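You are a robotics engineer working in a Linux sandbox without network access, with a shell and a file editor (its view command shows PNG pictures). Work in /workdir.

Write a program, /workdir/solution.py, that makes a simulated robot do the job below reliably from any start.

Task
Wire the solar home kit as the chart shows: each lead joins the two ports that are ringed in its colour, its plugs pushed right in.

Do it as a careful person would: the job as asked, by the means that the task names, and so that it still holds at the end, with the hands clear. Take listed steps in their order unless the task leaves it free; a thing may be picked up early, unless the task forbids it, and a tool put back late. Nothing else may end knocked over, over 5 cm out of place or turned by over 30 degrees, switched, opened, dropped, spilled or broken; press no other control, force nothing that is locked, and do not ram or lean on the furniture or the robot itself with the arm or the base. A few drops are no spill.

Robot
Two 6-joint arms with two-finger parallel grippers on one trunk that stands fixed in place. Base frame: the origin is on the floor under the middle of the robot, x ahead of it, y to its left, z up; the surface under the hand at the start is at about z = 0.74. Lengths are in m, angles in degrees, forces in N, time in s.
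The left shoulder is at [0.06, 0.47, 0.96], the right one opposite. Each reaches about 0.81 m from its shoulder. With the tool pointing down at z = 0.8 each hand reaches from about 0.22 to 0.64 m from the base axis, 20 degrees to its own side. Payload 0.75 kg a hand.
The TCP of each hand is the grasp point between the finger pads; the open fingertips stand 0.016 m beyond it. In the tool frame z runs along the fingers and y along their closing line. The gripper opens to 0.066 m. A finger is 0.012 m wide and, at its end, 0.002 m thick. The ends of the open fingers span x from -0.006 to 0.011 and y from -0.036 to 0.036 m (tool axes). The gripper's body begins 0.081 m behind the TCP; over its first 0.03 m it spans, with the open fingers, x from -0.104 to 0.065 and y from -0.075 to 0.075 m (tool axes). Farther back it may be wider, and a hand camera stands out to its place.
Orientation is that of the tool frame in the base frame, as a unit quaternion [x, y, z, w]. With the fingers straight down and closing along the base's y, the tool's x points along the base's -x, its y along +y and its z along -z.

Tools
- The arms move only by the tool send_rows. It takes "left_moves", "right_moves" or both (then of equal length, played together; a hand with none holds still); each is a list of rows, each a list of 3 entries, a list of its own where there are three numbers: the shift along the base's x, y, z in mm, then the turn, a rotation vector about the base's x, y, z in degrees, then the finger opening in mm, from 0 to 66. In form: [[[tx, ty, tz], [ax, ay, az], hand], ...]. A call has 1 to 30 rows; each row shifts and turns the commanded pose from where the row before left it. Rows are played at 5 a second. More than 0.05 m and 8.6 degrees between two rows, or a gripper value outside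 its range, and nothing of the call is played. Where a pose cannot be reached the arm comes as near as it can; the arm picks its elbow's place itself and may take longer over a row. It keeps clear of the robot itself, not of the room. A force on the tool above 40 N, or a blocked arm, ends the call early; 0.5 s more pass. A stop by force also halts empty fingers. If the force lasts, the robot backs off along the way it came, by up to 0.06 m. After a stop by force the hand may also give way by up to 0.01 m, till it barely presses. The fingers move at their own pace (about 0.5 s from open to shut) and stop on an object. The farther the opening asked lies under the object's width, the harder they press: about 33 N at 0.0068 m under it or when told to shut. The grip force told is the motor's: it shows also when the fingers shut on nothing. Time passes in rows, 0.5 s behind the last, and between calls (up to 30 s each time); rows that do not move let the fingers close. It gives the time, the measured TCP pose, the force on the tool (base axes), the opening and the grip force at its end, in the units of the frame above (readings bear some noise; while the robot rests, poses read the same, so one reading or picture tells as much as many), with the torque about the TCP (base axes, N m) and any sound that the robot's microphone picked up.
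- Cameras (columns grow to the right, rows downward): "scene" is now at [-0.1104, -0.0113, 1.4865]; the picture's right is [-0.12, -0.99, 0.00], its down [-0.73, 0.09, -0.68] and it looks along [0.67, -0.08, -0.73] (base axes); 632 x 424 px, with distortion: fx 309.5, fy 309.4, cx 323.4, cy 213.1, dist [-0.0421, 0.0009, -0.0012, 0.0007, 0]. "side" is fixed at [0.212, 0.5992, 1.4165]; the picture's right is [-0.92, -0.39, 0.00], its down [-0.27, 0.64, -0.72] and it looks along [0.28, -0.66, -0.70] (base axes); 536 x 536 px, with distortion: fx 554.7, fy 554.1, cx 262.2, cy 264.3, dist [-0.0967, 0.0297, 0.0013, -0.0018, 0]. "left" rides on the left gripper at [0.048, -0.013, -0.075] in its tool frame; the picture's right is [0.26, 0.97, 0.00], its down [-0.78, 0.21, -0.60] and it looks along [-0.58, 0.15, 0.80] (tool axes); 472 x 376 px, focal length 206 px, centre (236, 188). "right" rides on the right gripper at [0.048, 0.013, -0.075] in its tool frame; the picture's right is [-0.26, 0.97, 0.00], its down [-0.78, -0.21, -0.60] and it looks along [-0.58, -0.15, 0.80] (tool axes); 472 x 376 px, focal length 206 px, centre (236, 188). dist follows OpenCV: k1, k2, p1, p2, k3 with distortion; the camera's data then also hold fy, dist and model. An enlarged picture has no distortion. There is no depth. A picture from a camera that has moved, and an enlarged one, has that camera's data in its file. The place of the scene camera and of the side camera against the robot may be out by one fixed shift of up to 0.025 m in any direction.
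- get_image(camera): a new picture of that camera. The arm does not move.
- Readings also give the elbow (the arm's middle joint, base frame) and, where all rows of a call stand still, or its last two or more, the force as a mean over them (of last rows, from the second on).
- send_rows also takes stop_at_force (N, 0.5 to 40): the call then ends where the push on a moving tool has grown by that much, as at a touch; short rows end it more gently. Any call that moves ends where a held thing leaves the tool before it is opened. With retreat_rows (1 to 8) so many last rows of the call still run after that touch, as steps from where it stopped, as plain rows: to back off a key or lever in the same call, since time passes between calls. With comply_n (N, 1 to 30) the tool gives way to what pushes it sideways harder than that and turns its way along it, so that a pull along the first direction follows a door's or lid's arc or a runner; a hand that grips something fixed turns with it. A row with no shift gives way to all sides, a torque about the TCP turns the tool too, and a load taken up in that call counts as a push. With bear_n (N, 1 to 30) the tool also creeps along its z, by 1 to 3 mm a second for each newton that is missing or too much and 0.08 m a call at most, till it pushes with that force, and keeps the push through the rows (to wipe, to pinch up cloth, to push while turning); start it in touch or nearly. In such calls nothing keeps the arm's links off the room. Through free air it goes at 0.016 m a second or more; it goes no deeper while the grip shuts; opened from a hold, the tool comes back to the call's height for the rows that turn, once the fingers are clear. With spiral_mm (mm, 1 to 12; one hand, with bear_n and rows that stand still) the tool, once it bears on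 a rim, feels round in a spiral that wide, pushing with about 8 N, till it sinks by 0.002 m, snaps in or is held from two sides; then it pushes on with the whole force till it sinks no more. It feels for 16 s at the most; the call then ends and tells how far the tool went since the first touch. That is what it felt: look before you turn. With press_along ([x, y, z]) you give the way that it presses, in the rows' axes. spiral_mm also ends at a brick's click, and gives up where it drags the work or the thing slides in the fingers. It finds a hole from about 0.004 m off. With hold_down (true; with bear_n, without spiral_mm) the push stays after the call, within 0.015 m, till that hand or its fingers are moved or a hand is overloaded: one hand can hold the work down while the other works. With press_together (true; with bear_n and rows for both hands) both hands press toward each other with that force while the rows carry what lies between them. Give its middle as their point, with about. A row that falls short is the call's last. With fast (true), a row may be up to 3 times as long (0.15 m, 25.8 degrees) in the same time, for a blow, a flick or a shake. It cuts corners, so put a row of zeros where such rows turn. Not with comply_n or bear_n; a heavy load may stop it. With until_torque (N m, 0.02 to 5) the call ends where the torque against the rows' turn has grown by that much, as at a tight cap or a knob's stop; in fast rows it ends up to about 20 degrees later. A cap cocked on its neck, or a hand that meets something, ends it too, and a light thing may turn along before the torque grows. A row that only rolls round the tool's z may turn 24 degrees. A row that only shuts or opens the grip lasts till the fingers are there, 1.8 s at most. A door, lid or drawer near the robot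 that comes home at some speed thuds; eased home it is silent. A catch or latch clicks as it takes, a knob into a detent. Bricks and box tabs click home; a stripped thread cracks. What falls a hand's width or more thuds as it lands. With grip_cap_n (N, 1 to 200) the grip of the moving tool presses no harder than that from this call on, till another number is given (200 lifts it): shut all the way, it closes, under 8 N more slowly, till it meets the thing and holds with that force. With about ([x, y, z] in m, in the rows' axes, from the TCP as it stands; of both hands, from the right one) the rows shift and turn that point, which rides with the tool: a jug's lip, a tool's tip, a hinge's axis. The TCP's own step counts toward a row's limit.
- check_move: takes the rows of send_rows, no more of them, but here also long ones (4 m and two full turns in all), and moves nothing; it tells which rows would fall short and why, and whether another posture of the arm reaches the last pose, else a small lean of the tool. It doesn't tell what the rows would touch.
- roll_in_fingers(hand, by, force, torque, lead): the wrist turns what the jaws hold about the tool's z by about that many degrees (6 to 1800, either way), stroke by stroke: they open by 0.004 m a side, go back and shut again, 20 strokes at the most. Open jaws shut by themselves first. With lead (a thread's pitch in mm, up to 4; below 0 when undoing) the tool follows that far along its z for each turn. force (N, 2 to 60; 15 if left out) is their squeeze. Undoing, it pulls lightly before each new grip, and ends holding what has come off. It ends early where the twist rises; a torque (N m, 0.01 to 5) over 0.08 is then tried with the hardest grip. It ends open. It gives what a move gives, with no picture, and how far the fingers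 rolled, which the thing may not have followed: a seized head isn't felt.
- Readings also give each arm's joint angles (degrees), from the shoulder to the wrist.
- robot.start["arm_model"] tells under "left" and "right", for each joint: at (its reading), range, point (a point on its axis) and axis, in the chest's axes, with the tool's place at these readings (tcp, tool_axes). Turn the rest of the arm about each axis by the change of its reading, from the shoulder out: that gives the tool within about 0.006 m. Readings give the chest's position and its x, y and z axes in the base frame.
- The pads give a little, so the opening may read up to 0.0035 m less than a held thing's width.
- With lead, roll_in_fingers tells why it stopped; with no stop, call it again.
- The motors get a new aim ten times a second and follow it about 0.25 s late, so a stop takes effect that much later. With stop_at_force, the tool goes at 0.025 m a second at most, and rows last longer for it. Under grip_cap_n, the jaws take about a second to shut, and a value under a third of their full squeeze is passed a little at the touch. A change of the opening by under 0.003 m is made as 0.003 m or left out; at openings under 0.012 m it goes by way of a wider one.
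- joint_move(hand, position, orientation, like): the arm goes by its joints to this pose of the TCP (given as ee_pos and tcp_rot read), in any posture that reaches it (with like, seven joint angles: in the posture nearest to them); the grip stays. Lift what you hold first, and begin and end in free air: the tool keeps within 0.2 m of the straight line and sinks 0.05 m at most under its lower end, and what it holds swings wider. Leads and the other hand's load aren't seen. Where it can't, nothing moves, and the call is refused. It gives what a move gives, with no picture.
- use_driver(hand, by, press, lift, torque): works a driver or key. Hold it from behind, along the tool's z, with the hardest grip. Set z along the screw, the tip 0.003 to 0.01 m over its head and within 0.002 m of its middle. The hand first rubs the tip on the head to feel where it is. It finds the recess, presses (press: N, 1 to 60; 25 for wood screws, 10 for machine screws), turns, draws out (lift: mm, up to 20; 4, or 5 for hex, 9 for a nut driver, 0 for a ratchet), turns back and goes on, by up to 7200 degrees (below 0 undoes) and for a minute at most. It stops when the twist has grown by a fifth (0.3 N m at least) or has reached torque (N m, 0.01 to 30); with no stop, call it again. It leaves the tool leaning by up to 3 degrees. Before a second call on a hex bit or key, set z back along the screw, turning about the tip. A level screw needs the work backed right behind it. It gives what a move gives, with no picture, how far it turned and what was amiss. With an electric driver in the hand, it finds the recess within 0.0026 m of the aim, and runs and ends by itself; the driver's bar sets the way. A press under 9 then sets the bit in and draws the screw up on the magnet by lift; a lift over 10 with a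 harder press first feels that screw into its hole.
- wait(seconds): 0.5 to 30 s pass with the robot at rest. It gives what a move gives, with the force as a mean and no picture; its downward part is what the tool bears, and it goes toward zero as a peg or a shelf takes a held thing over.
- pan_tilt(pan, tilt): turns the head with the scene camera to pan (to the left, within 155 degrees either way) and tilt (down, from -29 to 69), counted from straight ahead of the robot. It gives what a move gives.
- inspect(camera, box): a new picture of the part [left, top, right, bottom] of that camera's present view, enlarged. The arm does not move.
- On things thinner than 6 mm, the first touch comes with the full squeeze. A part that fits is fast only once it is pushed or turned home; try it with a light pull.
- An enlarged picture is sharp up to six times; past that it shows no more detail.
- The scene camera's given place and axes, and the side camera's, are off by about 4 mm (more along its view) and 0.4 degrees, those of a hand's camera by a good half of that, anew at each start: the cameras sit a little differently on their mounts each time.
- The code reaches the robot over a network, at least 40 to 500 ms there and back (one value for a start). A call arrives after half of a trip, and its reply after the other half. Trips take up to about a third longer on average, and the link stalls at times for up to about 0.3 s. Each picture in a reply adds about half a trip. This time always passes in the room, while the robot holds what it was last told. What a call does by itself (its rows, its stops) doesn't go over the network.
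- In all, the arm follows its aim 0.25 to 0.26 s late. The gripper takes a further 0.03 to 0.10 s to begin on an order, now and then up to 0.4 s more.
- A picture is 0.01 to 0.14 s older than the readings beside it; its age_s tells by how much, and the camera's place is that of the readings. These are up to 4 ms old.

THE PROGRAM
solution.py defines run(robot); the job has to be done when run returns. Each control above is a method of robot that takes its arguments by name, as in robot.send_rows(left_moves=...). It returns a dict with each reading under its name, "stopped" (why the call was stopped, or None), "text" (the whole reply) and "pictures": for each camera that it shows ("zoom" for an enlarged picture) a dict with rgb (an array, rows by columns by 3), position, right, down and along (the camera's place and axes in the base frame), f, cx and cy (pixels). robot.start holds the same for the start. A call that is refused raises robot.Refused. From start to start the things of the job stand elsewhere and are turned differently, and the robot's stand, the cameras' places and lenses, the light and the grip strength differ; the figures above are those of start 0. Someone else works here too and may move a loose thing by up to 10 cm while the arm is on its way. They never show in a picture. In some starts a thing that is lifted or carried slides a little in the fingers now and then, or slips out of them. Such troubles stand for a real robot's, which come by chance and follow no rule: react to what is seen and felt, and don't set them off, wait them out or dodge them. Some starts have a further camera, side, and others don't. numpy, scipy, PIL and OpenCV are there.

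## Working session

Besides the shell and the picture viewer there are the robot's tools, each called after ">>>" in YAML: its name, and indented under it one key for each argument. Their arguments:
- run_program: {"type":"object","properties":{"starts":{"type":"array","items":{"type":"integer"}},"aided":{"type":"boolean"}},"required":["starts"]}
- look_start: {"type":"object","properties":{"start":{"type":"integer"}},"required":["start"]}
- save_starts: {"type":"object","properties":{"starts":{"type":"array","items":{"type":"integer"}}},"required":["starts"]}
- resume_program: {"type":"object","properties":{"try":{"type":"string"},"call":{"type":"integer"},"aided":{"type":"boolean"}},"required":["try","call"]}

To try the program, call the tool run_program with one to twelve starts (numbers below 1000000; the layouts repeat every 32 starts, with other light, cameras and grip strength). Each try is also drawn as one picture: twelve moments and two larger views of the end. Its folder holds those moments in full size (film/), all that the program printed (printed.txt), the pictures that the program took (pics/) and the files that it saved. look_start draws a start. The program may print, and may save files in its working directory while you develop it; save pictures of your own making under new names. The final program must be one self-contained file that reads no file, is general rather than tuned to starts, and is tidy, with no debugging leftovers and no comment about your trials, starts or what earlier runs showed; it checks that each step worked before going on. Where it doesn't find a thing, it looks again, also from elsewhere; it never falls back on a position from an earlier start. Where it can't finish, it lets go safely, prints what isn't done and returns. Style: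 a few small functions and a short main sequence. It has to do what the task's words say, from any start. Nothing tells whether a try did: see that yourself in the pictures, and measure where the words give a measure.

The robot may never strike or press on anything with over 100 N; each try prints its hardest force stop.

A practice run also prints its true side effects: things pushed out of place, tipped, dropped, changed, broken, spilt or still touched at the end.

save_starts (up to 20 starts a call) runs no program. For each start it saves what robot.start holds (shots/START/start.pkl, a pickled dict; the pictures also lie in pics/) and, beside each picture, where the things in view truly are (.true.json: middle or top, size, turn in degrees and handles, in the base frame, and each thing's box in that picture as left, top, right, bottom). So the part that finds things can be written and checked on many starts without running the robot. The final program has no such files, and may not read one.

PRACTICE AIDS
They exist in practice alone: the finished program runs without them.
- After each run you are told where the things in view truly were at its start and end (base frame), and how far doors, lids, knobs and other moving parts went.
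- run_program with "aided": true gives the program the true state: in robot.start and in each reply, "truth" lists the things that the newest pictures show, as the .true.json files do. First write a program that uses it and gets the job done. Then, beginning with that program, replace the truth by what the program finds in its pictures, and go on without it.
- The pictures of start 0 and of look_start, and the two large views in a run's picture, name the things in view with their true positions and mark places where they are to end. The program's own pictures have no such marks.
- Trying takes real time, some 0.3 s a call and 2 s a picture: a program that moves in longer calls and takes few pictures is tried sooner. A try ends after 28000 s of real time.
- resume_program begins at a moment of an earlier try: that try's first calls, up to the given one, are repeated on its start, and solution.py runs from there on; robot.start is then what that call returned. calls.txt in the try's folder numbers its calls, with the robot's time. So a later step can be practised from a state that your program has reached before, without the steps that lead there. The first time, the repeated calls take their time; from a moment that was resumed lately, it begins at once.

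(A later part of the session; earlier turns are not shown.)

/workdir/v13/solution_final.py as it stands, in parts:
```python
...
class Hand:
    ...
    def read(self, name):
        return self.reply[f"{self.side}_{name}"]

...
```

View /workdir/v/b.png

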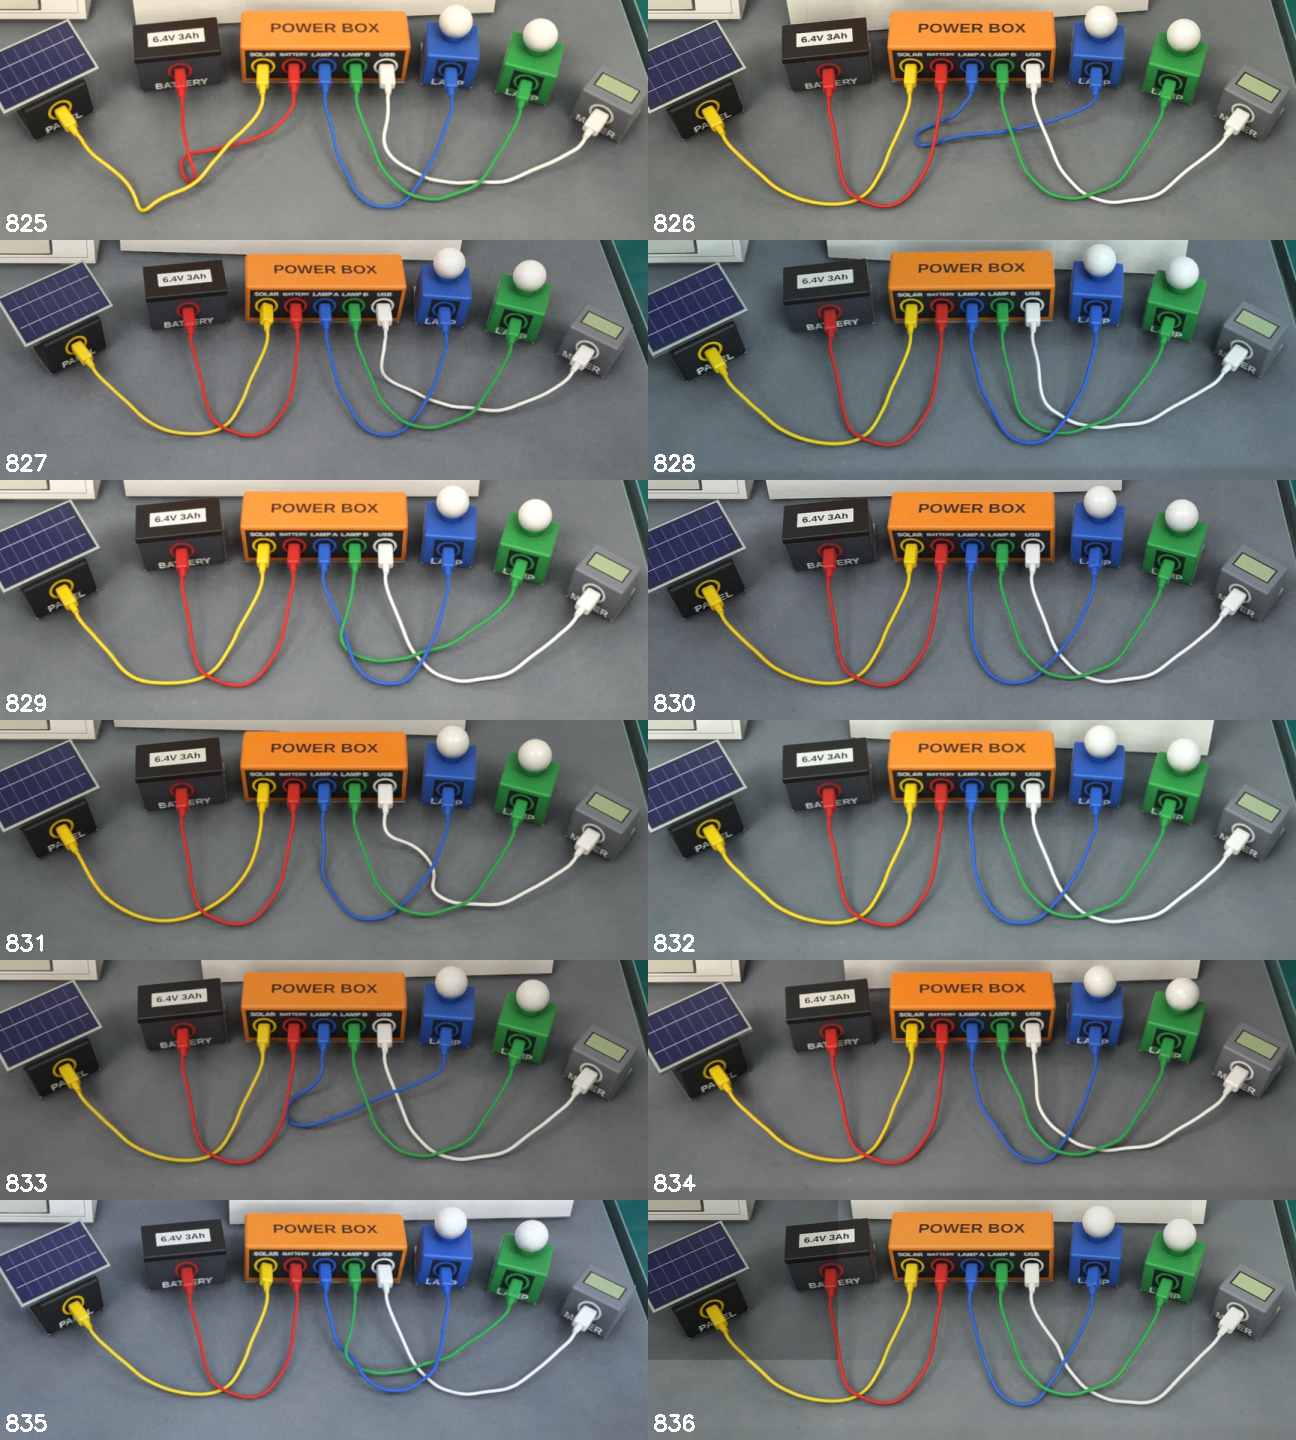

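View /workdir/v/a.png

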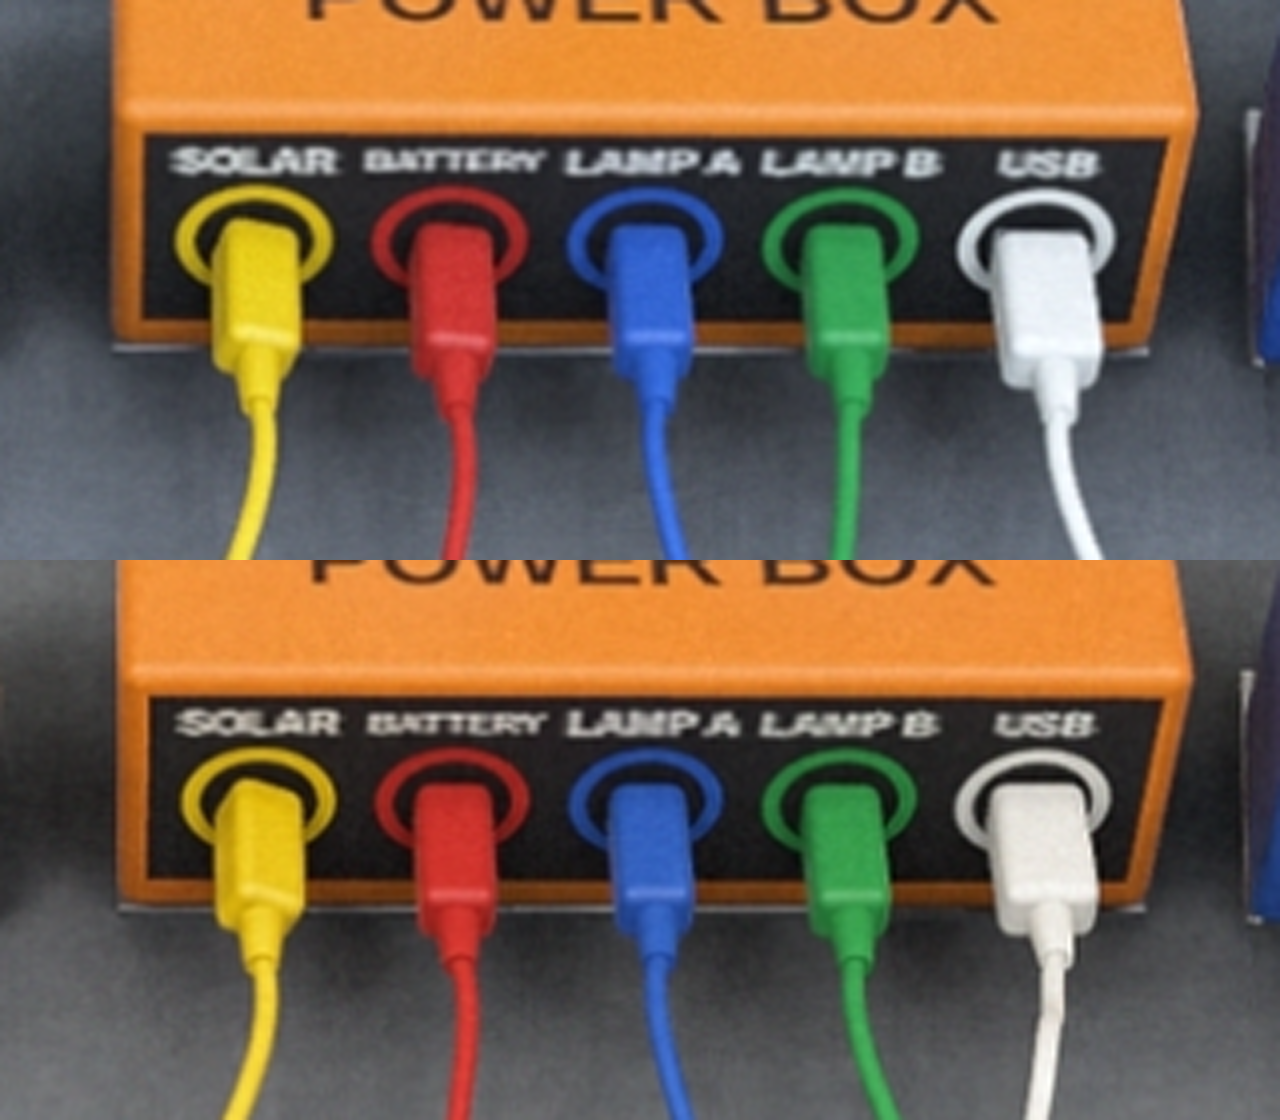

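```bash
cd /workdir && cmp solution.py v13/solution_final.py && echo same && wc -l solution.py && python3 -c "import ast;ast.parse(open('solution.py').read());print('parses')" && python3 lint.py; grep -nE "open\(|truth|\.save\(|imwrite|pickle|np\.load" solution.py; ls runs/062 runs/063
```

```text
same
1270 solution.py
parses
unused top ['run']
long plug_outline 27
undefined []
long lines []ls: cannot access 'runs/062': No such file or directory
ls: cannot access 'runs/063': No such file or directory
```

```bash
cd /workdir && ls | head -100; ls runs 2>/dev/null | tail -30; grep -n "#" solution.py | head -40
```

```text
__pycache__
arm.py
arm_v1.py
build.sh
cal1.py
cal2.py
cc
core.py
core_v1.py
core_v2.py
crop.py
dbg.py
dev.py
devlib.py
dims.py
exp.py
expbase.py
fallback_v2.py
final.sh
heldset.py
id2.pkl
jb.py
job.py
job_norun.py
job_v1.py
kin.py
layouts.pkl
lint.py
mont.py
mosaics.pkl
picks2.pkl
pics
push.pkl
push2.pkl
runs
sc.py
sc2.py
shots
solution.py
st.py
start0
summ.py
t0.py
t1.py
t10.py
t11.py
t12.py
t13.py
t14.py
t15.py
t16.py
t17.py
t18.py
t19.py
t2.py
t20.py
t21.py
t22.py
t23.py
t24.py
t25.py
t26.py
t27.py
t28.py
t29.py
t3.py
t30.py
t31.py
t32.py
t33.py
t34.py
t35.py
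t36.py
t37.py
t38.py
t39.py
t4.py
t40.py
t41.py
t42.py
t43.py
t44.py
t45.py
t46.py
t47.py
t48.py
t49.py
t5.py
t50.py
t51.py
t52.py
t53.py
t54.py
t55.py
t56.py
t57.py
t58.py
t59.py
t6.py
058_start810
058_start811
058_start812
059_start804
060_start804
061_start804
062_start813
062_start814
062_start815
062_start816
062_start817
062_start818
062_start819
062_start820
062_start821
062_start822
062_start823
062_start824
063_start825
063_start826
063_start827
063_start828
063_start829
063_start830
063_start831
063_start832
063_start833
063_start834
063_start835
063_start836
23:# Lines across the way of the cord behind a plug, in the plug's frame.
29:# ---------------------------------------------------------------- geometry
81:# ---------------------------------------------------------------- outlines
82:# An outline is a list of (colour, points, normals) in the thing's own frame, as seen from an eye.
164:# ---------------------------------------------------------------- pictures
358:# ---------------------------------------------------------------- arms
366:# An aim that lies more than 0.08 m from the tool is given up by the robot.
608:# ---------------------------------------------------------------- the scene
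610:# Blocks behind each device's port, in mm: front, back, half width, height.
619:# In the power box's frame: the bounds of the free table top, and places well within them.
745:# ---------------------------------------------------------------- planning
747:# A job takes a plug to its port or, for a stage, to a spot on the table. Without a port it pulls the lead free.
748:# The fingers are tilted along the plug and lean across it. For a tug they take the cord, so far behind the plug.
751:# A plug is first drawn back: out of its port, or from under a cord that lies across its pin.
753:# A straight lead, in the frame of one of its plugs.
973:# ---------------------------------------------------------------- handling
```

```bash
cd /workdir && for d in runs/062_* runs/063_*; do echo "== $d: $(tr '\n' '|' < $d/printed.txt | cut -c1-420)"; done
```

```text
== runs/062_start813: 
== runs/062_start814: 
== runs/062_start815: the white plug does not line up with its port|
== runs/062_start816: the white plug does not go in|
== runs/062_start817: 
== runs/062_start818: something holds the left hand back|
== runs/062_start819: something holds the left hand back|the white plug does not line up with its port|stopped in row 1 (right hand): the force on the tool passed its limit at 44 N (the readings are from after the stop); the commanded pose is now the measured one|
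== runs/062_start820: 
== runs/062_start821: 
== runs/062_start822: the fingers have not closed on the white plug alone|stopped in row 2 (right hand): the force on the tool passed its limit at 40 N (the readings are from after the stop); the commanded pose is now the measured one|stopped in row 5 (right hand): the held thing left the tool; the commanded pose is now the measured one|the green plug is not seen in the fingers|
== runs/062_start823: 
== runs/062_start824: something keeps the fingers off the plug|something keeps the fingers off the plug|the fingers have not closed on the white cord alone|another lead lies on the yellow plug|
== runs/063_start825: something keeps the fingers off the plug|another lead lies on the yellow plug|
== runs/063_start826: the blue plug is not seen in the fingers|
== runs/063_start827: 
== runs/063_start828: stopped in row 4 (right hand): the held thing left the tool; the commanded pose is now the measured one|something holds the left hand back|
== runs/063_start829: 
== runs/063_start830: 
== runs/063_start831: something keeps the fingers off the plug|
== runs/063_start832: 
== runs/063_start833: 
== runs/063_start834: something keeps the fingers off the plug|
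== runs/063_start835: the white plug does not line up with its port|something keeps the fingers off the plug|
== runs/063_start836: something keeps the fingers off the plug|
```

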